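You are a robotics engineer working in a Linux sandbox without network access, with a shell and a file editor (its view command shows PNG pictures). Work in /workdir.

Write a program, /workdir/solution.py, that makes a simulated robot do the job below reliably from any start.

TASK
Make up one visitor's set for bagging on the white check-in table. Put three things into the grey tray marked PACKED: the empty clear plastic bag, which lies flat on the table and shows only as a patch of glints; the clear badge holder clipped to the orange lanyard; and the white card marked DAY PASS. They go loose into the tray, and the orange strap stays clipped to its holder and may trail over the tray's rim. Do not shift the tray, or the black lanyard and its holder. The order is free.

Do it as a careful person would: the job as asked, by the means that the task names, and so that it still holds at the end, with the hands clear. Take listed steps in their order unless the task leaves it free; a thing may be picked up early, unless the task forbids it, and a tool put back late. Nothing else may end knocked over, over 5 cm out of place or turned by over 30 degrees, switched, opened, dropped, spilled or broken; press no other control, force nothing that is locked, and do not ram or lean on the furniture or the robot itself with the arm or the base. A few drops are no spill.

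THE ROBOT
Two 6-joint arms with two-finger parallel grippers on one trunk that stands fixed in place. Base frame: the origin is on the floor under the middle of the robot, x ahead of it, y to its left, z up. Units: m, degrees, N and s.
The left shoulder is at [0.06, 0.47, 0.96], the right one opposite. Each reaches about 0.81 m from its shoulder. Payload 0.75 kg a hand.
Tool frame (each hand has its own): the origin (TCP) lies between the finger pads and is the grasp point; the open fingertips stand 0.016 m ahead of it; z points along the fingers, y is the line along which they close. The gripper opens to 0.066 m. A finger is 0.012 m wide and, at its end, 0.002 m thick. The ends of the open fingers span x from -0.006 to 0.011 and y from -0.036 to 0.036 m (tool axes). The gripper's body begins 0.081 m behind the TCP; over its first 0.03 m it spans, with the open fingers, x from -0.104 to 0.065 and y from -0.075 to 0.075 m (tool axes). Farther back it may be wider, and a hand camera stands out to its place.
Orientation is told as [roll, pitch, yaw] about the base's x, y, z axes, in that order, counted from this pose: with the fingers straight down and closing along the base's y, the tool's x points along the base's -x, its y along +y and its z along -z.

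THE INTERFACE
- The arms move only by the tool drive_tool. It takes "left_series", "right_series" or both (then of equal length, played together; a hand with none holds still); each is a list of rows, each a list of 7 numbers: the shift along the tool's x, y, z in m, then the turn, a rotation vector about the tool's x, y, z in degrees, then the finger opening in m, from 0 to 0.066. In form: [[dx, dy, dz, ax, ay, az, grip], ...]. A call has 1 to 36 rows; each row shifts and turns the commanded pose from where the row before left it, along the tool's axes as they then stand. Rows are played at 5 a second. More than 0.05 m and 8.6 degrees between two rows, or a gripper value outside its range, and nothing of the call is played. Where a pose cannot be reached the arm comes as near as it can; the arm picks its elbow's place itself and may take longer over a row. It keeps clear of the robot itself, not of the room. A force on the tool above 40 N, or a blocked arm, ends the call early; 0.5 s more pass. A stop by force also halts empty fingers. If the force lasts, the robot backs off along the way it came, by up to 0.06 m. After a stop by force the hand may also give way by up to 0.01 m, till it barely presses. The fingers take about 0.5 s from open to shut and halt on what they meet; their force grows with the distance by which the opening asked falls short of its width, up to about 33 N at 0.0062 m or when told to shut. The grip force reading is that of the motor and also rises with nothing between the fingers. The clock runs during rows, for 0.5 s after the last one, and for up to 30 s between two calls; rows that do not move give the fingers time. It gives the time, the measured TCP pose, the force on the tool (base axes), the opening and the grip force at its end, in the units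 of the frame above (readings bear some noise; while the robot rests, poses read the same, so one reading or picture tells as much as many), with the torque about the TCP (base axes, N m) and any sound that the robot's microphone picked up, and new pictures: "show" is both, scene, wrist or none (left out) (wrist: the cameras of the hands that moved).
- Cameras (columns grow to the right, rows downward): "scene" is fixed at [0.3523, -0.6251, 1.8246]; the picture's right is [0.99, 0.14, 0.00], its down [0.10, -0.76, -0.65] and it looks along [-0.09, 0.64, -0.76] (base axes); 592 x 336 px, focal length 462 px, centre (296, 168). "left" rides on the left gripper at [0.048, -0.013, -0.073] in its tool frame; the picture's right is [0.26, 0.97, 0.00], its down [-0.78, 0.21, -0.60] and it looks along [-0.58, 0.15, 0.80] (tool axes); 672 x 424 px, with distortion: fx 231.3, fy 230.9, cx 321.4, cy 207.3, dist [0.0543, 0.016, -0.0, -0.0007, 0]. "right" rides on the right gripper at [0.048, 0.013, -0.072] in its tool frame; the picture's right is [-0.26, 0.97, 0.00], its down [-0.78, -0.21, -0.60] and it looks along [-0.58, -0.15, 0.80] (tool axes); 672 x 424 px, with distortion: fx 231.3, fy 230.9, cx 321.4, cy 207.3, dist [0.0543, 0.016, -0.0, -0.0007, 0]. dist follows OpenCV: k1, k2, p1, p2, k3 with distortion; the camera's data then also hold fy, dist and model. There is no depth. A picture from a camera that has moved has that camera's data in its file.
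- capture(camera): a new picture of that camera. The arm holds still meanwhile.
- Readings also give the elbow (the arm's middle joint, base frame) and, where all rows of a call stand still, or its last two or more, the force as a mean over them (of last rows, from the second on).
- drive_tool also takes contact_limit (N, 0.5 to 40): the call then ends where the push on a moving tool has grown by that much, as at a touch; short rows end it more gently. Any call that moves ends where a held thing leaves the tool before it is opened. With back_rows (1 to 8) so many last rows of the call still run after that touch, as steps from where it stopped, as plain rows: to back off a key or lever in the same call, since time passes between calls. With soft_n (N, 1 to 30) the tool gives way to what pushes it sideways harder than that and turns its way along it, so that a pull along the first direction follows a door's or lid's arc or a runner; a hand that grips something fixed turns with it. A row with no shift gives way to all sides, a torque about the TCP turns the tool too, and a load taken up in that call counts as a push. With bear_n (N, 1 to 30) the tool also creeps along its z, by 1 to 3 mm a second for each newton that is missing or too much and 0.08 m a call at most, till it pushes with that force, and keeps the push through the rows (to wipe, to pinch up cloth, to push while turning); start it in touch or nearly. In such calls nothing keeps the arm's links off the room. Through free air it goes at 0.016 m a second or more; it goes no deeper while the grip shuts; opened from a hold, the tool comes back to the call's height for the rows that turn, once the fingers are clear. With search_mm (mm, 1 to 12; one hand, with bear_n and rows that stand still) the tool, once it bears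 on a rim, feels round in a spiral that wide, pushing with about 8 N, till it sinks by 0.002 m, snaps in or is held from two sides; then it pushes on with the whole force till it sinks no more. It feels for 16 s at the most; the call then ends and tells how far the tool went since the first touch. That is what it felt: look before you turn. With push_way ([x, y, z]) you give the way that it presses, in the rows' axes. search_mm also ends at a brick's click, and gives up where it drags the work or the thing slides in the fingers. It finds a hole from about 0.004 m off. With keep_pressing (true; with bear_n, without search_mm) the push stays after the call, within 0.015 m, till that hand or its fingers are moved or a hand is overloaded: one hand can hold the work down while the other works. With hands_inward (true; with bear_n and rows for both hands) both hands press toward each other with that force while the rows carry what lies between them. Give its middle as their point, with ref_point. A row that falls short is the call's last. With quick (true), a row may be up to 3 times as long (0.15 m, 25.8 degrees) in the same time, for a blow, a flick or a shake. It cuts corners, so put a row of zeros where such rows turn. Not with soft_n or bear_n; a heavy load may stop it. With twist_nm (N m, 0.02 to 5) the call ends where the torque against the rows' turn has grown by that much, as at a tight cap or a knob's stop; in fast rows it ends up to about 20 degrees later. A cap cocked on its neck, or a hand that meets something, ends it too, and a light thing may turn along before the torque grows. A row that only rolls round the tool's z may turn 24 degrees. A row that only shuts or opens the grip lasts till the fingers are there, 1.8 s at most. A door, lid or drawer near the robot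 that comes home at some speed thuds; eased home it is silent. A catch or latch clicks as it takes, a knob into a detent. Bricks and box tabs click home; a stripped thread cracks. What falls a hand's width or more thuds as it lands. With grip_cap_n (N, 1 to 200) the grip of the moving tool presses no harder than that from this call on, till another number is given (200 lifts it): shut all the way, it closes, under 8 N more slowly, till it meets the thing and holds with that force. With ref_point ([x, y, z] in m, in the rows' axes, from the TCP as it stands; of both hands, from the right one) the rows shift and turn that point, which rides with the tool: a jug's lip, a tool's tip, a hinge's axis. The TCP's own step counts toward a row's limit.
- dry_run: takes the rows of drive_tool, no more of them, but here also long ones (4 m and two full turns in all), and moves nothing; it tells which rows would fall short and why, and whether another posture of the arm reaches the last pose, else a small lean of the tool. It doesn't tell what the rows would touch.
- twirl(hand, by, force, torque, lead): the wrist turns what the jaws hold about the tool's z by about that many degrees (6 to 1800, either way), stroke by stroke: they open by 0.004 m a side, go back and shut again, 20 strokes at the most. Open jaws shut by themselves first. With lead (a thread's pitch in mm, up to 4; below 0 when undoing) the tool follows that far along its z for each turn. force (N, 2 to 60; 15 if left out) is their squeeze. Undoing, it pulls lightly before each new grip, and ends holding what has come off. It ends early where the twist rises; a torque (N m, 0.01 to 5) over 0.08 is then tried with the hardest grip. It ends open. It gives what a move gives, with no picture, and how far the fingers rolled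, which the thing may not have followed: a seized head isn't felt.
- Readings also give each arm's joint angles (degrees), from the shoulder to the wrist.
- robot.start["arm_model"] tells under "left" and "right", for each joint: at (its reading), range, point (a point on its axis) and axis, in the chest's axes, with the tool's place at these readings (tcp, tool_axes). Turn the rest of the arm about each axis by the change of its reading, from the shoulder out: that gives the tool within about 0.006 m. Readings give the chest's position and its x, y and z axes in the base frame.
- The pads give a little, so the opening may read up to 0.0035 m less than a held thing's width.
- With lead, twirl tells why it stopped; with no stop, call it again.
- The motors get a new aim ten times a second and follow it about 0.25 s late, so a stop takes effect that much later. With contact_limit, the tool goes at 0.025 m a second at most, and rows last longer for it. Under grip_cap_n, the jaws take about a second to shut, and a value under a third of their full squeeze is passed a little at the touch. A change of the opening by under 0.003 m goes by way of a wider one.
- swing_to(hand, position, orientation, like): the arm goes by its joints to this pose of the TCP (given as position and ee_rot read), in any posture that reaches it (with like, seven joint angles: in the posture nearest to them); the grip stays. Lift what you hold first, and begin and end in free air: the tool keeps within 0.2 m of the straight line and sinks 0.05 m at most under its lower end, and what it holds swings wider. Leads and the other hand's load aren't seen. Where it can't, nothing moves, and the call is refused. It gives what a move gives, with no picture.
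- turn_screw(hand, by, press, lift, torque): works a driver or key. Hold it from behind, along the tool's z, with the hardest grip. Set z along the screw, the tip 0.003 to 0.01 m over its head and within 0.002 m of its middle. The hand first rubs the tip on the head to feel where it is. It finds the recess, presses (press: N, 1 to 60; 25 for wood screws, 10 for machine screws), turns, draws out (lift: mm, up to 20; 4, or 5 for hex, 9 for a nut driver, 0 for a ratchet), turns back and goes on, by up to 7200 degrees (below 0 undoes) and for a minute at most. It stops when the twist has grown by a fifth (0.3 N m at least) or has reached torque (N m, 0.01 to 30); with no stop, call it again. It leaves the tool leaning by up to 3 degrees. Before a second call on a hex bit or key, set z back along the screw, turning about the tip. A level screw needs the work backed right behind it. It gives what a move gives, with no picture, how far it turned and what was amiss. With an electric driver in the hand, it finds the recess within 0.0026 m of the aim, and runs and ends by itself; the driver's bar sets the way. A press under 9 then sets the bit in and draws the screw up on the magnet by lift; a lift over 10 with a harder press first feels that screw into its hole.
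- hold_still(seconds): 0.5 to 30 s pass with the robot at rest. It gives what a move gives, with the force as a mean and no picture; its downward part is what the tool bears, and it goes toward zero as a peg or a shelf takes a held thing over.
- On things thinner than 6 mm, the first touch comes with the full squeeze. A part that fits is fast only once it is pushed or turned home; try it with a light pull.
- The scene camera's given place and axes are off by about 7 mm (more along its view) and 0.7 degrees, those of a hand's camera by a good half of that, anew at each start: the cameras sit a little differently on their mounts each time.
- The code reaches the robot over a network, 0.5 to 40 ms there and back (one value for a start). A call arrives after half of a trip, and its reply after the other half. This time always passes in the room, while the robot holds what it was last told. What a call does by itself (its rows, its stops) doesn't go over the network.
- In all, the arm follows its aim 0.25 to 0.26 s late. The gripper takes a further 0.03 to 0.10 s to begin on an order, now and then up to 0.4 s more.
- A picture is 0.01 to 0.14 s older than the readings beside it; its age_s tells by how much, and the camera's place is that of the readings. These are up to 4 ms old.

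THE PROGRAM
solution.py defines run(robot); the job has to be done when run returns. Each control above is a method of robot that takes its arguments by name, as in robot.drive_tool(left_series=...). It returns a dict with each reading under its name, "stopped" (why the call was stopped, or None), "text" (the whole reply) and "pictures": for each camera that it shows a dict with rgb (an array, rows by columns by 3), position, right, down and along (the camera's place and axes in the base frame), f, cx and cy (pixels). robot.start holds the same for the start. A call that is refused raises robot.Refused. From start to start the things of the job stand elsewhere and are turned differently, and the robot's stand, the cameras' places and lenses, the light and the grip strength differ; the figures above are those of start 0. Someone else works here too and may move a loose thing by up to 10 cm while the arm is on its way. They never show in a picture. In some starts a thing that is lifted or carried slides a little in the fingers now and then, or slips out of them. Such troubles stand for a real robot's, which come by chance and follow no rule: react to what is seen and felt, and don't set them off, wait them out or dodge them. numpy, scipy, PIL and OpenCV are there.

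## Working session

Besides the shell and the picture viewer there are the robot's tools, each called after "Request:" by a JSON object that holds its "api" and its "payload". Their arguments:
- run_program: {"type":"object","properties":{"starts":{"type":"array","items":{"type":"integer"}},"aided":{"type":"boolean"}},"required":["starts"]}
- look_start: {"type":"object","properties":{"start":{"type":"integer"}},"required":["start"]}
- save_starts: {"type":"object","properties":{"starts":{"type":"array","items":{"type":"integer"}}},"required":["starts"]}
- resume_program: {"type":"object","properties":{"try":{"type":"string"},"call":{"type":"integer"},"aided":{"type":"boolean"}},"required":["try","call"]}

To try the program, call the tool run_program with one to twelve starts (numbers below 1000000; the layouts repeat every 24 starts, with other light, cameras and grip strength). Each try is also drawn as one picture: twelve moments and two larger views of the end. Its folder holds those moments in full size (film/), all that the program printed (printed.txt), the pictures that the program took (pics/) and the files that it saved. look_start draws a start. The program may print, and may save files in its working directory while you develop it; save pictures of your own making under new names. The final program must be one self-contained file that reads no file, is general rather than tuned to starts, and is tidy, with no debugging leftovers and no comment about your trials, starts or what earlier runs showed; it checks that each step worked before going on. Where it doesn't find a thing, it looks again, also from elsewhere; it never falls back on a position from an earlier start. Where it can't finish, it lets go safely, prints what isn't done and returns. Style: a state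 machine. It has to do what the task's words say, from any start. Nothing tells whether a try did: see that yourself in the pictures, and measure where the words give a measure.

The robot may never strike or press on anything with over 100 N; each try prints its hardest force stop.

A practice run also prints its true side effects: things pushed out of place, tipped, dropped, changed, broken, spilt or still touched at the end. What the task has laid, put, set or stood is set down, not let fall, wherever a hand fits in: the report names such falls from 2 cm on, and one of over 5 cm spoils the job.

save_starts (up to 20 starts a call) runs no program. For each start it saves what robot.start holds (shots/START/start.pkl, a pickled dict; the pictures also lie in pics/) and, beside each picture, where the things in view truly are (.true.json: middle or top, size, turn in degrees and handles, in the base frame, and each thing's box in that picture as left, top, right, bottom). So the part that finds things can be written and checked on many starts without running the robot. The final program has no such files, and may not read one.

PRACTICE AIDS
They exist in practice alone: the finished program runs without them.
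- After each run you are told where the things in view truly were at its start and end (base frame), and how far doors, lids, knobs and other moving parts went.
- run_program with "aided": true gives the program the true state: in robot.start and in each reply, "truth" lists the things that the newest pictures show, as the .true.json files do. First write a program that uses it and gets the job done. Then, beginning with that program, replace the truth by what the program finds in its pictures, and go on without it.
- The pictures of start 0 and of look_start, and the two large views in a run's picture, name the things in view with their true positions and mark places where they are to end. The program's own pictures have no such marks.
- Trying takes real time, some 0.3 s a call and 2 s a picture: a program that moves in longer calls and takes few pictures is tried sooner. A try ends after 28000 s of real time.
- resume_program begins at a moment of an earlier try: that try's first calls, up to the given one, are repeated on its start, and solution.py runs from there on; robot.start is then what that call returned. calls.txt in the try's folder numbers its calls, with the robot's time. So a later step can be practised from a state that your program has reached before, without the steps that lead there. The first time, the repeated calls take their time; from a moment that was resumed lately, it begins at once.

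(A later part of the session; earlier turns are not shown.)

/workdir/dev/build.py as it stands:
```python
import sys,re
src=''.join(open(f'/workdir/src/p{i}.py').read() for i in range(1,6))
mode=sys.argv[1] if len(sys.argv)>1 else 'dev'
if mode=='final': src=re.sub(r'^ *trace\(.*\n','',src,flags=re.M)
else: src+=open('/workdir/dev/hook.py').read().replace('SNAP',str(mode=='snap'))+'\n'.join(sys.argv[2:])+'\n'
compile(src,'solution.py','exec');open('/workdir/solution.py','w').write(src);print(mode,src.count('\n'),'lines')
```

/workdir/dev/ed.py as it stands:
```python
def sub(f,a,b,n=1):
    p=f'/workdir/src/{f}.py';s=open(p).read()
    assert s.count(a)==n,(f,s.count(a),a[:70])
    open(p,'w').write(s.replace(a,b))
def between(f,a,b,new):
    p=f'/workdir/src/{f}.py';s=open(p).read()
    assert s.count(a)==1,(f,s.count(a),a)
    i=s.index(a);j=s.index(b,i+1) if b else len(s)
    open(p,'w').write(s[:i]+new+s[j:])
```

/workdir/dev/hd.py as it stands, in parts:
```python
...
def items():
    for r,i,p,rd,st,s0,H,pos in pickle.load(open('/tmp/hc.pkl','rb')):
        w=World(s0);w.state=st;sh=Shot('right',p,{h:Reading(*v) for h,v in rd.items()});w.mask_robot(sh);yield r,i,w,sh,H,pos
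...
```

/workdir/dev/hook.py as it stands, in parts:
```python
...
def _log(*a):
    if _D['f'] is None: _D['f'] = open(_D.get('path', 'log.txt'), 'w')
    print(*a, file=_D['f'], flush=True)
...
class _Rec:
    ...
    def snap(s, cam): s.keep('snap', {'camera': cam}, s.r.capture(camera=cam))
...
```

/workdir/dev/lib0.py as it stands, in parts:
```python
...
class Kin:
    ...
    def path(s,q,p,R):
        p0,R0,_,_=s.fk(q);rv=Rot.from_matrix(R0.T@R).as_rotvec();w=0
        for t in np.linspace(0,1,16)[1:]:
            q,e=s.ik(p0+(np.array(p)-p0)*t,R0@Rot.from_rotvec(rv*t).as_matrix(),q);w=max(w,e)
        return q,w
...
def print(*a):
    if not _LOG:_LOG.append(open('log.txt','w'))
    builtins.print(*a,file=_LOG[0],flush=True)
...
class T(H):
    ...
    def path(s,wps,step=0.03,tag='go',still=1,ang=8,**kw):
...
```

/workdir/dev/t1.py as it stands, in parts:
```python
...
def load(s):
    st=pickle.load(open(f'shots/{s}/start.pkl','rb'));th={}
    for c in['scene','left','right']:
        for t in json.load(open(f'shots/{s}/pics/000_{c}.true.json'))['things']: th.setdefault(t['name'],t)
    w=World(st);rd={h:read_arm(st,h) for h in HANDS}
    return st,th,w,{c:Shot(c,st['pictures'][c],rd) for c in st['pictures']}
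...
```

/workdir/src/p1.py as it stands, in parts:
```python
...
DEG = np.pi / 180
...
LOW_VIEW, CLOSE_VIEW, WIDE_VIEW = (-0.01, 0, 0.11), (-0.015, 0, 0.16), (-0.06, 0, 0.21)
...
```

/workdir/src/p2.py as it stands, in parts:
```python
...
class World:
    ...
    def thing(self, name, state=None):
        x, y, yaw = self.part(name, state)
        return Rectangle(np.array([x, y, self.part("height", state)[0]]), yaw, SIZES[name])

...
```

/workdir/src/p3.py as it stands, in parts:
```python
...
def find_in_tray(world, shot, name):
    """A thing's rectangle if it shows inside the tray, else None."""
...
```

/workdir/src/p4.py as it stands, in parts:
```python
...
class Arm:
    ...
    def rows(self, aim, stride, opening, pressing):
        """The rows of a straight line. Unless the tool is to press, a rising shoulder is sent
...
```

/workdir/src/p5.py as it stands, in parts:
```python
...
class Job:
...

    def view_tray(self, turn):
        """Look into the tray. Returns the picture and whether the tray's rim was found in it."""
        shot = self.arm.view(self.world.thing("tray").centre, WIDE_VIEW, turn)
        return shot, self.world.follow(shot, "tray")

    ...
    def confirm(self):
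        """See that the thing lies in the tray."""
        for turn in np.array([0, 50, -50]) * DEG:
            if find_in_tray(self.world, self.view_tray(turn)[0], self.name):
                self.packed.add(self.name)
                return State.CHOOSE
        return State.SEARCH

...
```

```bash
cd /workdir && python dev/lg.py 019_start21 1 | cut -c1-700; python dev/lg.py 018 0 | cut -c1-200 | head -80
```

```text
=== 019_start21
0 start <SURV> |1sc |2l |3ri f1.00/30 f1.00/30 e0.99/77 T0.71 t0.89/66 C0.94 c1.00/77 H0.32 <CHOO> <SEAR> |4sc C0.94 c1.00/77
INSPECT card [-4 12 -1] tray [-4 14 1] edge 0.2446 -0.2 h 0.9400 [ 0. 0. -0. 0. 0. 0.] |7l t1.00/56 |9l t1.00/65u15 |12l C0.98 c1.00/80 e1.00/23
SLIDE card [5 4 1] tray [10 2 2] edge 0.2623 1.4 h 0.9429 [ 0.7 -0.5 0.4 -3.4 -1.2 1.9] |18l c1.00/24
INSPECT card [5 4 1] tray [10 2 2] edge 0.2607 1.2 h 0.9432 [ 0.6 -0.5 0.3 -3.3 -0.9 1.7] |23l C0.99 c1.00/80 e1.00/54
PINCH_FLAT card [3 5 1] tray [9 3 2] edge 0.2599 1.2 h 0.9430 [ 0.7 -0.7 0.5 -3.4 -1. 1.6] |25l t1.00/40 c1.00/69
LAY_FLAT card [-1 4 0] tray [8 5 1] edge 0.2564 0.9 h 0.9426 [ 0.6 -0.8 0.6 -3.5 -0.7 1.3] <CONF> |38l t1.00/56 C1.01 <CHOO> <SEAR> |39sc B26
INSPECT bag [-1 9 0] tray [8 6 1] edge 0.2561 0.8 h 0.9424 [ 0.6 -0.7 0.6 -3.4 -0.7 1.2] |41l B31 t1.00/22
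PINCH_BAG bag [-6 10 -1] tray [8 6 1] edge 0.2560 0.8 h 0.9423 [ 0.6 -0.7 0.6 -3.4 -0.7 1.2]
slant 3.04 -0.23
slant 0.18 -0.23
LAY_BAG bag [18 5 -1] tray [7 6 1] edge 0.2557 0.8 h 0.9425 [ 0.6 -0.6 0.5 -3.4 -0.7 1.3] <CONF> |59l t0.98/56 |61l t1.00/44 |63l t1.00/60 <SEAR> |64sc |66l |68l |70l |72l |74l |77ri t1.00/55 |79ri t1.00/57 |82ri |84ri |86ri |89l |91sc
RECOVER bag [112 209 -1] tray [4 4 1] edge 0.2531 0.4 h 0.9424 [ 0.9 -0.6 0.5 -3.3 -0.8 1.3] <CONF> |94l t1.00/57 B9 <CHOO> <SEAR> |95sc H0.3 |98ri H0.57 h1.00/51
INSPECT holder [5 1 1] tray [4 4 1] edge 0.2529 0.4 h 0.9427 [ 1.3 -0.2 0.3 -2.2 -2.1 0.7] |100ri H0.58 h1.00/51 t1.00/30 e1.00/49
PINCH_FLAT holder [4 2 0] tray [4 4 1] edge 0.2528 0.4 h 0.9428 [ 1.1 -0.3 0.5 -2. -2.2 0.6] |102ri t1.00/35 h0.98/45u8
LAY_FLAT holder [0 3 0] tray [0 1 1] edge 0.2504 0.2 h 0.9433 [ 1.3 -0.7 0.5 -2.2 -1.5 1.1] <CONF> |115ri t0.70/40 H46.52 <CHOO>
FINISH holder [-167 -211 -4] tray [0 1 0] edge 0.2502 0.2 h 0.9432 [ 1.3 -0.7 0.5 -2.1 -1.5 1.1]
cpu 7.9681836 
 search (plastic bag): it is not in sight
The day pass ok;The plastic bag ok;The orange lanyard's badge holder ok;
=== 018_start12
0 start <SURV> <CHOO> <SEAR>
INSPECT card [10 0 1] tray [32 -4 0] edge 0.3103 0.0 h 0.9400 [ 0. -0. -0. -0. -0. -0.]
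SLIDE card [10 5 1] tray [13 5 0] edge 0.3117 0.3 h 0.9419 [ 0.1 0. 0.1 -3. -1.8 2.3]
INSPECT card [11 6 0] tray [13 6 0] edge 0.3112 0.4 h 0.9413 [ 0.2 -0.1 0.1 -3.2 -1.5 2.4]
PINCH_FLAT card [8 6 1] tray [12 6 0] edge 0.3113 0.5 h 0.9411 [ 0.3 -0.1 0.2 -3.4 -1.7 2.6]
LAY_FLAT card [3 4 2] tray [6 7 1] edge 0.3076 0.7 h 0.9407 [ 0.5 -0.3 0.4 -3.6 -1. 3.2] <CONF> <CHOO> <SEAR>
INSPECT bag [5 6 14] tray [7 8 1] edge 0.3072 0.7 h 0.9409 [ 0.5 -0.4 0.4 -3.4 -1.1 3.2]
PINCH_BAG bag [-3 12 -2] tray [7 8 1] edge 0.3072 0.7 h 0.9409 [ 0.5 -0.4 0.4 -3.4 -1.1 3.2]
slant 3.24 -0.42
slant 0.38 -0.42
slant 0.29 -0.42
LAY_BAG bag [19 -1 -2] tray [7 8 1] edge 0.3071 0.7 h 0.9408 [ 0.5 -0.3 0.3 -3.4 -1. 3.1] <CONF> <CHOO> <SEAR>
INSPECT holder [3 1 0] tray [7 8 1] edge 0.3071 0.6 h 0.9410 [ 0.5 -0.3 0.3 -3.4 -1. 3.1]
PINCH_FLAT holder [4 4 0] tray [5 6 0] edge 0.3040 0.2 h 0.9411 [-0.2 -0.2 -0. 1.9 -1. 1.2]
LAY_FLAT holder [1 3 0] tray [2 3 0] edge 0.3016 -0.0 h 0.9420 [-0.4 -0.7 0.1 2.3 -0.4 1.3] <CONF> <CHOO>
FINISH holder [-132 -230 -13] tray [2 3 0] edge 0.3016 -0.0 h 0.9419 [-0.4 -0.7 0.1 2.3 -0.4 1.2]
cpu 5.892475271 
 The day pass ok;The plastic bag ok;The orange lanyard's badge holder ok;
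=== 018_start13
0 start <SURV> <CHOO> <SEAR>
INSPECT card [3 3 1] tray [4 1 1] edge 0.3072 0.5 h 0.9400 [ 0. 0. -0. -0. -0. -0.]
SLIDE card [6 -5 1] tray [1 -8 2] edge 0.3106 0.8 h 0.9418 [-0.1 0. 0.1 1.4 -1.5 4.6]
INSPECT card [7 -5 0] tray [1 -7 2] edge 0.3083 0.6 h 0.9403 [-0.2 -0.1 0.2 1.6 -1.4 4.3]
PINCH_FLAT card [4 -4 0] tray [0 -7 2] edge 0.3079 0.7 h 0.9403 [-0.2 -0.2 0.4 1.5 -1.4 4.3]
LAY_FLAT card [-1 -5 -2] tray [-2 -4 1] edge 0.2998 -0.1 h 0.9397 [-0.3 -0.5 0.9 1.4 -1. 3.7] <CONF> <CHOO> <SEAR>
INSPECT bag [3 -8 21] tray [-2 -3 1] edge 0.2991 -0.2 h 0.9397 [-0.3 -0.5 0.8 1.6 -1.1 3.6]
PINCH_BAG bag [-6 3 5] tray [-2 -3 1] edge 0.2991 -0.2 h 0.9397 [-0.3 -0.5 0.8 1.6 -1.1 3.6]
slant 2.92 0.04
slant 0.71 0.04
slant -0.13 0.04
LAY_BAG bag [18 -10 5] tray [-3 -3 1] edge 0.2991 -0.2 h 0.9396 [-0.3 -0.5 0.8 1.6 -1.1 3.6] <CONF> <CHOO> <SEAR>
INSPECT holder [0 -1 -1] tray [-3 -3 0] edge 0.2991 -0.2 h 0.9397 [-0.3 -0.5 0.8 1.6 -1.1 3.6]
PINCH_FLAT holder [1 -1 0] tray [1 0 1] edge 0.3015 0.0 h 0.9401 [ 0.6 0.1 0.3 -2.4 -0. 0. ]
LAY_FLAT holder [-1 -1 0] tray [-2 -3 0] edge 0.2997 -0.1 h 0.9404 [ 0.6 -0.1 0.2 -2.4 0.6 0.2] <CONF> <CHOO>
FINISH holder [-106 -213 7] tray [-2 -3 0] edge 0.2997 -0.1 h 0.9405 [ 0.6 -0.1 0.2 -2.4 0.6 0.1]
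cpu 5.924865138 
 The day pass ok;The plastic bag ok;The orange lanyard's badge holder ok;
=== 018_start14
0 start <SURV> <CHOO> <SEAR>
INSPECT card [-1 -10 -1] tray [15 -9 0] edge 0.2489 -0.3 h 0.9399 [ 0. 0. 0. 0. -0. 0.]
SLIDE card [3 11 1] tray [10 11 0] edge 0.2613 1.2 h 0.9431 [ 1. -0.3 0.2 -4.9 -0.7 -2.5]
INSPECT card [11 5 -1] tray [12 8 0] edge 0.2590 0.5 h 0.9398 [ 0.6 -0.1 0.4 -4.3 -1.2 -3.6]
PINCH_FLAT card [5 8 1] tray [11 8 0] edge 0.2587 0.6 h 0.9394 [ 0.7 -0.2 0.6 -4.4 -1.3 -3.3]
LAY_FLAT card [2 -2 0] tray [8 7 0] edge 0.2555 0.4 h 0.9386 [ 0.7 -0.3 0.9 -3.9 -1.4 -3.3] <CONF> <CHOO> <SEAR>
INSPECT bag [5 0 -2] tray [8 7 0] edge 0.2555 0.4 h 0.9387 [ 0.7 -0.3 0.9 -3.9 -1.4 -3.4]
PINCH_BAG bag [3 14 4] tray [8 7 0] edge 0.2555 0.4 h 0.9387 [ 0.7 -0.3 0.9 -3.9 -1.4 -3.4]
slant 3.7 -0.53
slant 0.55 -0.53
slant 0.28 -0.53
LAY_BAG bag [18 -3 4] tray [8 7 0] edge 0.2555 0.4 h 0.9387 [ 0.7 -0.3 0.8 -3.9 -1.4 -3.4] <CONF> <CHOO> <SEAR>
INSPECT holder [-1 6 -1] tray [8 7 0] edge 0.2554 0.4 h 0.9388 [ 0.7 -0.3 0.8 -4. -1.3 -3.5]
PINCH_FLAT holder [5 3 0] tray [6 5 0] edge 0.2543 0.3 h 0.9390 [ 0.2 -0.1 0.3 0.5 -1.5 3.4]
LAY_FLAT holder [1 4 0] tray [3 3 0] edge 0.2520 0.0 h 0.9393 [-0. -0.6 0.6 0.9 -1.1 3.5] <CONF> <CHOO>
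FINISH holder [-135 -219 7] tray [3 3 0] edge 0.2520 0.0 h 0.9393 [-0.1 -0.6 0.6 0.9 -1.1 3.4]
cpu 6.017749068 
 The day pass ok;The plastic bag ok;The orange lanyard's badge holder ok;
=== 018_start15
0 start <SURV> <CHOO> <SEAR>
INSPECT card [-6 2 0] tray [11 10 1] edge 0.2488 0.8 h 0.9399 [ 0. 0. 0. 0. -0. -0.]
SLIDE card [8 1 0] tray [9 5 0] edge 0.2598 0.3 h 0.9438 [-0.6 -0.7 0.1 0.1 -2.5 1.7]
INSPECT card [13 1 1] tray [12 3 1] edge 0.2651 0.7 h 0.9432 [-0.2 -0.6 0.2 -0.4 -3. 2.4]
PINCH_FLAT card [10 1 1] tray [12 3 1] edge 0.2651 0.8 h 0.9431 [-0.1 -0.6 0.3 -0.5 -3. 2.5]
LAY_FLAT card [9 -1 -1] tray [13 4 0] edge 0.2644 0.5 h 0.9429 [-0.3 -0.6 0.2 -0.7 -2.8 2.1] <CONF> <CHOO> <SEAR>
INSPECT bag [6 2 3] tray [13 5 0] edge 0.2640 0.5 h 0.9429 [-0.3 -0.6 0.1 -0.6 -2.9 2.1]
PINCH_BAG bag [9 10 2] tray [14 5 0] edge 0.2638 0.4 h 0.9430 [-0.3 -0.6 0.1 -0.6 -2.8 1.9]
slant 2.83 -0.26
slant 0.68 -0.26
slant 0.25 -0.26
LAY_BAG bag [28 -6 2] tray [13 5 0] edge 0.2636 0.4 h 0.9432 [-0.3 -0.5 0.1 -0.6 -2.8 2. ] <CONF> <CHOO> <SEAR>
INSPECT holder [8 1 -1] tray [8 1 0] edge 0.2580 -0.3 h 0.9432 [-0.8 -0.4 0.1 1.9 -1. -0.2]
PINCH_FLAT holder [6 2 0] tray [7 1 0] edge 0.2577 -0.3 h 0.9434 [-1.2 -0.5 0.3 2.5 -1. -1.4]
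LAY_FLAT holder [-1 1 -1] tray [3 -2 -1] edge 0.2538 -0.8 h 0.9435 [-1.3 -1.1 0.4 2.6 -0.1 -0.9] <CONF> <CHOO>
FINISH holder [-145 -225 -4] tray [3 -2 -1] edge 0.2538 -0.7 h 0.9435 [-1.3 -1.1 0.4 2.6 -0.1 -0.9]
cpu 6.32451957 
 The day pass ok;The plastic bag ok;The orange lanyard's badge holder ok;
=== 018_start16
0 start <SURV> <CHOO> <SEAR>
INSPECT card [11 -2 -1] tray [24 0 -2] edge 0.3090 -0.5 h 0.9399 [-0. 0. -0. 0. 0. 0.]
SLIDE card [2 3 0] tray [9 0 0] edge 0.3009 -0.2 h 0.9421 [-0.5 -0.3 0.3 1.2 0.2 -0.2]
```

```bash
cd /workdir && cat dev/sh.py; python dev/sh.py 019_start21 2 1.0 59 61 63 94
```

```text
"""python dev/sh.py RUN COLS SCALE callnumbers..."""
import sys;sys.path.insert(0,'/workdir/dev')
from rp import *
import cv2
ims=[];sc=float(sys.argv[3]);d,R=loadrec(sys.argv[1])
for a in sys.argv[4:]:
    if not a.isdigit(): d,R=loadrec(a);continue
    for c,p in R[int(a)][2]['pictures'].items():
        im=cv2.resize(p['rgb'],None,fx=sc,fy=sc,interpolation=cv2.INTER_AREA if sc<1 else cv2.INTER_CUBIC);cv2.putText(im,f'{d.split("/")[-1]} {a} {c}',(4,14),0,0.45,(255,255,0),1);ims.append(im)
Image.fromarray(mont(ims,int(sys.argv[2]))).save('/workdir/v/a.png')
```

View /workdir/v/a.png

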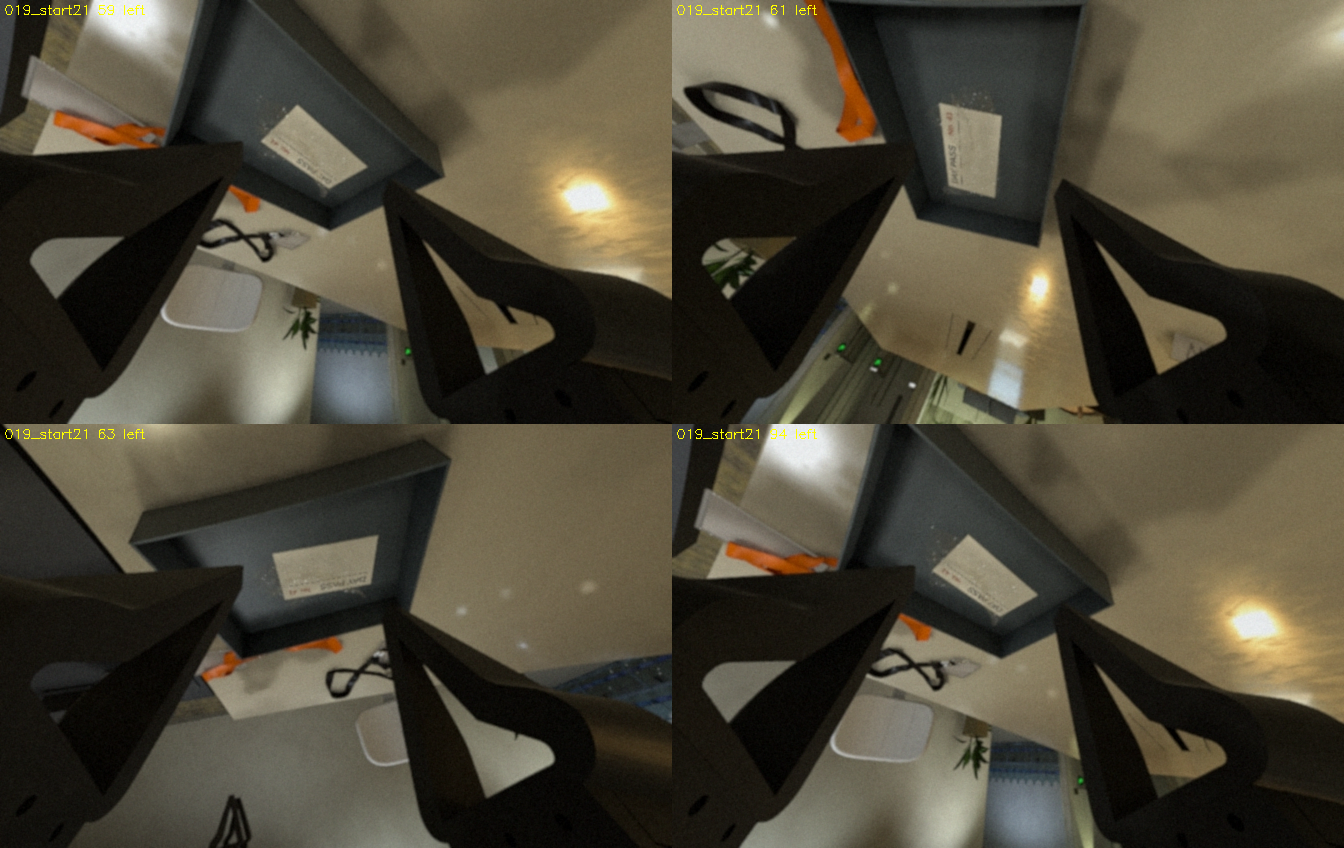

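```bash
cd /workdir && cat dev/tr.py; cat > dev/bg.py <<'E'
"""bag in the tray frame after laying and at the end"""
import sys,glob,pickle;import numpy as np
np.set_printoptions(precision=0,suppress=True,linewidth=220)
for r in sys.argv[1:]:
  for d in sorted(glob.glob(f'/workdir/runs/{r}_*')):
    R=pickle.load(open(d+'/rec.pkl','rb'));log=open(d+'/log.txt').read().split('\n')
    n=None;on=False
    for l in log:
        if l.startswith('## CONFIRM bag'):on=True
        if on and ' capture ' in l: n=int(l.split()[0]);on=False
    T={};out=[]
    for i,(name,kw,o) in enumerate(R):
        tr=o.get('truth') or [];tr=tr.get('things',[]) if isinstance(tr,dict) else tr
        for t in tr:T[t['name']]=t
        if i in(n,len(R)-1):
            t=T['packed tray'];b=T['plastic bag'];y=np.radians((t['yaw']+45)%90-45);c,s=np.cos(y),np.sin(y);M=np.array([[c,s,0],[-s,c,0],[0,0,1]])
            half=np.array([.13,.1]) if abs((t['yaw']+90)%180-90)<45 else np.array([.1,.13])
            f=lambda p:((np.array(p)-[*t['centre'][:2],.94])@M.T)
            k=[k for k in b if 'corner' in k][0];C=f(b[k])
            out.append(f"mid {f(b['centre'])*1e3} gap {(half-abs(C[:,:2])).min()*1e3:.0f} zc {C[:,2]*1e3} ft {b.get('foot_top_z')}")
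    print(d.split('/')[-1],' | '.join(out))
print(b)
E
python dev/bg.py 017 018 019
```

```text
"""truth over time: python dev/tr.py RUN name..."""
import sys,glob,pickle
d=sorted(glob.glob(f'/workdir/runs/{sys.argv[1]}'))[-1]
R=pickle.load(open(d+'/rec.pkl','rb'))
last={}
for i,(n,kw,o) in enumerate(R):
    tr=o.get('truth') or []
    tr=tr.get('things',[]) if isinstance(tr,dict) else tr
    for t in tr:
        if any(k in t['name'] for k in sys.argv[2:]):
            v=(t.get('centre'),t.get('yaw'),t.get('tilt'),t.get('foot_top_z'))
            if last.get(t['name'])!=v: print(i,n,kw.get('camera'),t['name'][:22],*v)
            last[t['name']]=v
017_start11 mid [ 1.  3. 17.] gap 30 zc [48.  8. 12. 16.] ft None | mid [-17. -41.  16.] gap 19 zc [ 9.  9. 14. 51.] ft None
017_start2 mid [-8.  1. 15.] gap 19 zc [11. 38. 17. 30.] ft None | mid [-16.  26.  14.] gap 19 zc [ 4. 38. 15. 27.] ft None
017_start4 mid [ 2. -7. 13.] gap 21 zc [16. 15. 21. 23.] ft None | mid [-26.  19.  13.] gap 10 zc [ 4. 19. 21. 21.] ft None
017_start5 mid [ 1.  8. 15.] gap 17 zc [26. 10. 24. 38.] ft None | mid [-8. 31. 22.] gap -7 zc [12. 41. 43. 26.] ft None
018_start12 mid [-1. -3. 14.] gap 21 zc [ 7. 16. 14. 33.] ft None | mid [-38. -10.  16.] gap -1 zc [13.  4. 14. 43.] ft None
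018_start13 mid [ 0. -3. 14.] gap 24 zc [12.  9. 22. 27.] ft None | mid [-32.  13.  17.] gap 1 zc [ 4.  3. 33. 42.] ft None
018_start14 mid [ 2.  0. 19.] gap 24 zc [ 3.  5. 55. 29.] ft None | mid [-28.   7.  19.] gap 4 zc [ 4. 66. 27.  4.] ft None
018_start15 mid [-3.  2. 14.] gap 28 zc [ 9. 29. 14. 14.] ft None | mid [-29.  11.  13.] gap -5 zc [ 5. 39. 15.  5.] ft None
018_start16 mid [ 2.  1. 15.] gap 29 zc [16. 22. 14. 31.] ft None | mid [-5. -3. 17.] gap 23 zc [28.  3. 11. 45.] ft None
018_start6 mid [-4.  7. 16.] gap 22 zc [16. 24. 26. 20.] ft None | mid [-20.  12.  15.] gap 24 zc [ 4. 39. 17. 17.] ft None
019_start17 mid [-10.   6.  14.] gap 28 zc [17. 11.  3. 24.] ft None | mid [-21.   4.  14.] gap 7 zc [ 8.  3.  9. 37.] ft None
019_start18 mid [-7.  1. 13.] gap 29 zc [20.  8. 37. 22.] ft None | mid [-36.   7.  18.] gap 1 zc [ 9. 14. 50. 32.] ft None
019_start20 mid [-2. -4. 16.] gap 16 zc [ 8. 39.  8. 30.] ft None | mid [  2. -11.  25.] gap 18 zc [ 4. 64. 47. 12.] ft None
019_start21 mid [ 3. -6. 19.] gap 27 zc [35. 53. 14. 27.] ft None | mid [-35. -24.  18.] gap -4 zc [21. 10. 35. 36.] ft None
019_start22 mid [-6.  1. 14.] gap 21 zc [18.  4. 28.  7.] ft None | mid [-19.   1.  12.] gap 11 zc [12.  4. 28.  8.] ft None
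019_start23 mid [-3.  5. 15.] gap 28 zc [10.  9. 19. 25.] ft None | mid [-3.  1. 12.] gap 27 zc [ 4.  8. 18. 19.] ft None
{'name': 'plastic bag', 'centre': [0.417, 0.039, 0.952], 'corners': [[0.494, 0.008, 0.944], [0.457, 0.097, 0.948], [0.355, 0.076, 0.958], [0.354, 0.005, 0.959]], 'top_z': 0.968, 'own_corners': [[0.494, 0.008, 0.944], [0.457, 0.097, 0.948], [0.355, 0.076, 0.958], [0.354, 0.005, 0.959]], 'lies_open': 0.66}
```

```bash
cd /workdir && cp -r src dev/src_019 && cat > /tmp/e.py <<'E'
import sys;sys.path.insert(0,'dev')
from ed import *
sub('p5','''    def view_tray(self, turn):''','''    def view_tray(self, turn, view=WIDE_VIEW):''')
sub('p5','''self.world.thing("tray").centre, WIDE_VIEW, turn)''','''self.world.thing("tray").centre, view, turn)''')
sub('p5','''        """See that the thing lies in the tray."""
        for turn in np.array([0, 50, -50]) * DEG:
            if find_in_tray(self.world, self.view_tray(turn)[0], self.name):''','''        """See that the thing lies in the tray, if need be from other sides and from closer by."""
        for turn, view in ((0, WIDE_VIEW), (50, CLOSE_VIEW), (-50, CLOSE_VIEW), (0, LOW_VIEW)):
            if find_in_tray(self.world, self.view_tray(turn * DEG, view)[0], self.name):''')
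E
python /tmp/e.py
cat > dev/slip.py <<'E'

# ---- DEV: emulated slips
_S = {'job': None, 'state': None, 'done': set()}
_trace0 = trace
def trace(kind, *a):
    if kind == 'state': _S['job'], _S['state'], _S['n'] = a[1], a[0].name, 0
    _trace0(kind, *a)
_ga = _Rec.__getattr__
def _slipping(s, name):
    f = _ga(s, name)
    if name != 'drive_tool': return f
    def g(**kw):
        j = _S['job']
        if _S['state'] in ('LAY_FLAT', 'LAY_BAG') and j.name in SLIP and j.name not in _S['done']:
            _S['done'].add(j.name)
            rng = np.random.default_rng(int(abs(s.start['left_position'][1] * 1e4)) + SEED + len(j.name))
            (key, rows), = kw.items()
            k = int(len(rows) * rng.uniform(*SLIP[j.name]))
            _log('SLIP', j.name, k, 'of', len(rows))
            o = f(**{key: rows[:k][:32] + [[0] * 6 + [w] for w in (0.012, 0.012, 0.0)]})
            s.snap('scene')
            o['stopped'] = 'slipped (emulated)'
            return o
        return f(**kw)
    return g
_Rec.__getattr__ = _slipping
E
python dev/build.py dev "$(cat dev/slip.py)" "SEED=0;SLIP={'card':(0,1),'bag':(0,1),'holder':(0,1)}"; grep -h "SLIP\|slipped\|left the\|leaves" runs/*/log.txt | head
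```

```text
dev 1539 lines
  77 r 14r t=136.7 p=[0.3403, 0.0093, 1.0313] r=[-49.7, 0.7, 89.1] F=[3.2, 8.9, 2.2] w=0.0 g=26.1 stopped in row 14 (right hand): the held thing left the tool; the commanded pose is now the measured one
   >> stopped in row 14 (right hand): the held thing left the tool; the commanded pose is now the measured one
```

Request:
{"api": "run_program", "payload": {"starts": [0,1,3,7], "aided": true}}

```text
start 0: the program ran to its end; ended at 156 s after 93 calls; force stops 0; side effects: none; picture: runs/020_start0/film.png
truly, at the start (base frame, m): plastic bag middle [0.568, 0.213, 0.941], its own corners [[0.628, 0.147, 0.943], [0.652, 0.244, 0.941], [0.509, 0.279, 0.94], [0.485, 0.182, 0.941]], 100% lying open; packed tray middle [0.36, 0.007, 0.965], turned 87.0 degrees; orange lanyard's badge holder middle [0.282, -0.18, 0.942], turned 180.0 degrees; day pass middle [0.354, 0.235, 0.94], turned -56.0 degrees; swivel ring middle [0.355, -0.17, 0.942], turned to 0.0 degrees (shut 0.0, open 360.0); tape crimp middle [0.373, -0.163, 0.942], turned to -0.6 degrees (shut -170.0, open 170.0); orange lanyard middle [0.388, -0.161, 0.947], its own corners [[0.391, -0.166, 0.941], [0.391, -0.166, 0.943], [0.384, -0.148, 0.943], [0.384, -0.148, 0.941]], 75% lying open; short black lanyard middle [0.591, -0.324, 0.947], its own corners [[0.603, -0.23, 0.944], [0.621, -0.238, 0.946], [0.603, -0.23, 0.946], [0.621, -0.238, 0.944]], 80% lying open
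truly, at the end (base frame, m): plastic bag middle [0.428, 0.058, 0.959], its own corners [[0.483, 0.003, 0.965], [0.481, 0.098, 0.984], [0.371, 0.101, 0.971], [0.376, 0.022, 0.964]], 63% lying open; packed tray middle [0.36, 0.007, 0.965], turned 87.0 degrees; orange lanyard's badge holder middle [0.343, -0.029, 0.946], turned -160.0 degrees; day pass middle [0.331, 0.022, 0.943], turned 85.0 degrees; short black lanyard middle [0.591, -0.324, 0.947], its own corners [[0.603, -0.23, 0.944], [0.621, -0.238, 0.946], [0.603, -0.23, 0.946], [0.621, -0.238, 0.944]], 80% lying open; orange lanyard middle [0.422, -0.098, 0.966], its own corners [[0.417, -0.03, 0.974], [0.418, -0.032, 0.974], [0.405, -0.046, 0.974], [0.403, -0.045, 0.974]], 59% lying open
truly, parts that move: swivel ring turns from 0 (shut) to 360 (open) degrees: 0 at the start, 0 to 0 on the way, 0 at the end; tape crimp turns from -170 (shut) to 170 (open) degrees: -0.6 at the start, -0.6 to -0.6 on the way, -0.6 at the end; swivel ring turns from 0 (shut) to 360 (open) degrees: 0 at the start, 0 to 0 on the way, 0 at the end; snap hook turns from -75 (shut) to 143 (open) degrees: 137.5 at the start, 137.5 to 137.5 on the way, 137.5 at the end; swivel ring turns from 0 (shut) to 360 (open) degrees: 0 at the start, 0 to 0 on the way, 0 at the end; tape crimp turns from -170 (shut) to 170 (open) degrees: -0.6 at the start, -0.6 to -0.3 on the way, -0.3 at the end; tape crimp turns from -170 (shut) to 170 (open) degrees: -0.3 at the start, -0.3 to -0.3 on the way, -0.3 at the end; tape crimp turns from -170 (shut) to 170 (open) degrees: -38.4 at the start, -38.4 to -38.4 on the way, -38.4 at the end
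lay_flat (day pass): slipped (emulated)
lay_bag (plastic bag): slipped (emulated)
lay_flat (orange lanyard's badge holder): slipped (emulated)
The day pass is in the tray.
The plastic bag is in the tray.
The orange lanyard's badge holder is in the tray.

start 1: the program ran to its end; ended at 201 s after 121 calls; force stops 0; side effects: none; picture: runs/020_start1/film.png
truly, at the start (base frame, m): plastic bag middle [0.618, 0.263, 0.941], its own corners [[0.678, 0.197, 0.942], [0.702, 0.294, 0.941], [0.559, 0.329, 0.94], [0.535, 0.233, 0.943]], 100% lying open; packed tray middle [0.424, 0.135, 0.965], turned 176.0 degrees; orange lanyard's badge holder middle [0.332, -0.13, 0.942], turned 180.0 degrees; day pass middle [0.466, 0.361, 0.94], turned 97.0 degrees; swivel ring middle [0.405, -0.12, 0.942], turned to 0.0 degrees (shut 0.0, open 360.0); tape crimp middle [0.423, -0.113, 0.942], turned to -0.6 degrees (shut -170.0, open 170.0); orange lanyard middle [0.438, -0.111, 0.947], its own corners [[0.441, -0.116, 0.941], [0.441, -0.116, 0.943], [0.434, -0.098, 0.943], [0.434, -0.098, 0.941]], 75% lying open; short black lanyard middle [0.641, -0.274, 0.947], its own corners [[0.653, -0.18, 0.944], [0.671, -0.188, 0.946], [0.653, -0.18, 0.946], [0.671, -0.188, 0.944]], 80% lying open
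truly, at the end (base frame, m): plastic bag middle [0.465, 0.195, 0.954], its own corners [[0.51, 0.129, 0.956], [0.525, 0.222, 0.953], [0.446, 0.261, 0.948], [0.397, 0.197, 0.976]], 65% lying open; packed tray middle [0.424, 0.135, 0.965], turned 176.0 degrees; orange lanyard's badge holder middle [0.415, 0.076, 0.964], turned -38.0 degrees; day pass middle [0.449, 0.144, 0.943], turned 98.0 degrees; short black lanyard middle [0.641, -0.274, 0.947], its own corners [[0.653, -0.18, 0.944], [0.671, -0.188, 0.946], [0.653, -0.18, 0.946], [0.671, -0.188, 0.944]], 80% lying open
truly, parts that move: swivel ring turns from 0 (shut) to 360 (open) degrees: 0 at the start, 0 to 72.3 on the way, 72.3 at the end; tape crimp turns from -170 (shut) to 170 (open) degrees: -0.6 at the start, -0.6 to 92.8 on the way, 92.8 at the end; tape crimp turns from -170 (shut) to 170 (open) degrees: -0.6 at the start, -0.6 to -0.3 on the way, -0.3 at the end; tape crimp turns from -170 (shut) to 170 (open) degrees: -0.3 at the start, -0.3 to -0.3 on the way, -0.3 at the end; swivel ring turns from 0 (shut) to 360 (open) degrees: 0 at the start, 0 to 0 on the way, 0 at the end; snap hook turns from -75 (shut) to 143 (open) degrees: 137.5 at the start, 137.5 to 137.5 on the way, 137.5 at the end; swivel ring turns from 0 (shut) to 360 (open) degrees: 0 at the start, 0 to 0 on the way, 0 at the end; tape crimp turns from -170 (shut) to 170 (open) degrees: -35.9 at the start, -35.9 to -35.9 on the way, -35.9 at the end
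lay_flat (day pass): slipped (emulated)
lay_bag (plastic bag): slipped (emulated)
lay_flat (orange lanyard's badge holder): slipped (emulated)
The day pass is in the tray.
The plastic bag is in the tray.
The orange lanyard's badge holder is in the tray.

start 3: the program ran to its end; ended at 335 s after 216 calls; force stops 0; side effects: none; picture: runs/020_start3/film.png
truly, at the start (base frame, m): plastic bag middle [0.668, 0.263, 0.941], its own corners [[0.728, 0.197, 0.943], [0.752, 0.294, 0.941], [0.609, 0.329, 0.94], [0.585, 0.232, 0.941]], 100% lying open; packed tray middle [0.467, 0.07, 0.965], turned 84.0 degrees; orange lanyard's badge holder middle [0.382, -0.13, 0.942], turned 180.0 degrees; day pass middle [0.453, 0.421, 0.94], turned -26.0 degrees; swivel ring middle [0.455, -0.12, 0.942], turned to 0.0 degrees (shut 0.0, open 360.0); tape crimp middle [0.473, -0.113, 0.942], turned to -0.6 degrees (shut -170.0, open 170.0); orange lanyard middle [0.488, -0.111, 0.947], its own corners [[0.491, -0.116, 0.941], [0.491, -0.116, 0.943], [0.484, -0.098, 0.943], [0.484, -0.098, 0.941]], 75% lying open
truly, at the end (base frame, m): plastic bag middle [0.456, 0.096, 0.953], its own corners [[0.519, 0.053, 0.962], [0.511, 0.147, 0.953], [0.395, 0.141, 0.956], [0.4, 0.047, 0.957]], 70% lying open; packed tray middle [0.467, 0.07, 0.965], turned 84.0 degrees; orange lanyard's badge holder middle [0.409, -0.081, 0.967], turned 37.0 degrees; day pass middle [0.45, 0.092, 0.943], turned -18.0 degrees; snap hook middle [0.386, -0.101, 0.943], turned to 11.7 degrees (shut -75.0, open 75.0)
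truly, parts that move: swivel ring turns from 0 (shut) to 360 (open) degrees: 0 at the start, 0 to 0 on the way, 0 at the end; tape crimp turns from -170 (shut) to 170 (open) degrees: -0.6 at the start, -0.6 to -0.3 on the way, -0.3 at the end; tape crimp turns from -170 (shut) to 170 (open) degrees: -0.6 at the start, -0.6 to -0.6 on the way, -0.6 at the end; tape crimp turns from -170 (shut) to 170 (open) degrees: -0.3 at the start, -0.3 to -0.3 on the way, -0.3 at the end; snap hook turns from -75 (shut) to 143 (open) degrees: 137.5 at the start, 137.5 to 137.5 on the way, 137.5 at the end; tape crimp turns from -170 (shut) to 170 (open) degrees: -0.4 at the start, -0.4 to -0.4 on the way, -0.4 at the end; tape crimp turns from -170 (shut) to 170 (open) degrees: -45.5 at the start, -45.5 to -45.5 on the way, -45.5 at the end; tape crimp turns from -170 (shut) to 170 (open) degrees: -2.6 at the start, -2.6 to -2.6 on the way, -2.6 at the end
lay_flat (day pass): slipped (emulated)
lay_bag (plastic bag): slipped (emulated)
lay_flat (orange lanyard's badge holder): slipped (emulated)
search (orange lanyard's badge holder): it is not in sight
search (orange lanyard's badge holder): it is not in sight
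search (orange lanyard's badge holder): it is not in sight
The day pass is in the tray.
The plastic bag is in the tray.
NOT DONE: the orange lanyard's badge holder was not seen in the tray.

start 7: the program ran to its end; ended at 262 s after 165 calls; force stops 0; side effects: none; picture: runs/020_start7/film.png
truly, at the start (base frame, m): plastic bag middle [0.568, 0.263, 0.941], its own corners [[0.628, 0.197, 0.942], [0.652, 0.294, 0.941], [0.509, 0.329, 0.94], [0.485, 0.233, 0.943]], 100% lying open; packed tray middle [0.41, 0.09, 0.965], turned -90.0 degrees; orange lanyard's badge holder middle [0.282, -0.13, 0.942], turned 180.0 degrees; day pass middle [0.41, 0.268, 0.94], turned 149.0 degrees; short black lanyard middle [0.591, -0.274, 0.947], its own corners [[0.603, -0.18, 0.944], [0.621, -0.188, 0.946], [0.603, -0.18, 0.946], [0.621, -0.188, 0.944]], 80% lying open; swivel ring middle [0.355, -0.12, 0.942], turned to 0.0 degrees (shut 0.0, open 360.0); tape crimp middle [0.373, -0.113, 0.942], turned to -0.6 degrees (shut -170.0, open 170.0); orange lanyard middle [0.388, -0.111, 0.947], its own corners [[0.391, -0.116, 0.941], [0.391, -0.116, 0.943], [0.384, -0.098, 0.943], [0.384, -0.098, 0.941]], 75% lying open
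truly, at the end (base frame, m): plastic bag middle [0.384, 0.085, 0.974], its own corners [[0.411, 0.052, 0.957], [0.429, 0.119, 0.943], [0.351, 0.129, 1.025], [0.34, 0.039, 1.008]], 42% lying open; packed tray middle [0.41, 0.09, 0.965], turned -90.0 degrees; orange lanyard's badge holder middle [0.432, 0.069, 0.959], turned -124.0 degrees; day pass middle [0.397, 0.083, 0.943], turned 151.0 degrees; short black lanyard middle [0.591, -0.274, 0.947], its own corners [[0.603, -0.18, 0.944], [0.621, -0.188, 0.946], [0.603, -0.18, 0.946], [0.621, -0.188, 0.944]], 80% lying open; tape crimp middle [0.452, 0.125, 0.947], turned to -159.3 degrees (shut -170.0, open 170.0)
truly, parts that move: swivel ring turns from 0 (shut) to 360 (open) degrees: 0 at the start, -180.5 to 0 on the way, 0 at the end; tape crimp turns from -170 (shut) to 170 (open) degrees: -0.6 at the start, -159.3 to -0.3 on the way, -159.3 at the end; tape crimp turns from -170 (shut) to 170 (open) degrees: -0.6 at the start, -0.6 to -0.2 on the way, -0.2 at the end; swivel ring turns from 0 (shut) to 360 (open) degrees: 0 at the start, 0 to 0 on the way, 0 at the end; snap hook turns from -75 (shut) to 143 (open) degrees: 137.5 at the start, 137.5 to 137.5 on the way, 137.5 at the end; swivel ring turns from 0 (shut) to 360 (open) degrees: 0 at the start, 0 to 0 on the way, 0 at the end; tape crimp turns from -170 (shut) to 170 (open) degrees: -0.3 at the start, -0.3 to -0.3 on the way, -0.3 at the end; tape crimp turns from -170 (shut) to 170 (open) degrees: -43.5 at the start, -43.5 to -43.5 on the way, -43.5 at the end
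lay_flat (day pass): slipped (emulated)
lay_bag (plastic bag): slipped (emulated)
lay_flat (orange lanyard's badge holder): slipped (emulated)
The day pass is in the tray.
The plastic bag is in the tray.
The orange lanyard's badge holder is in the tray.
```

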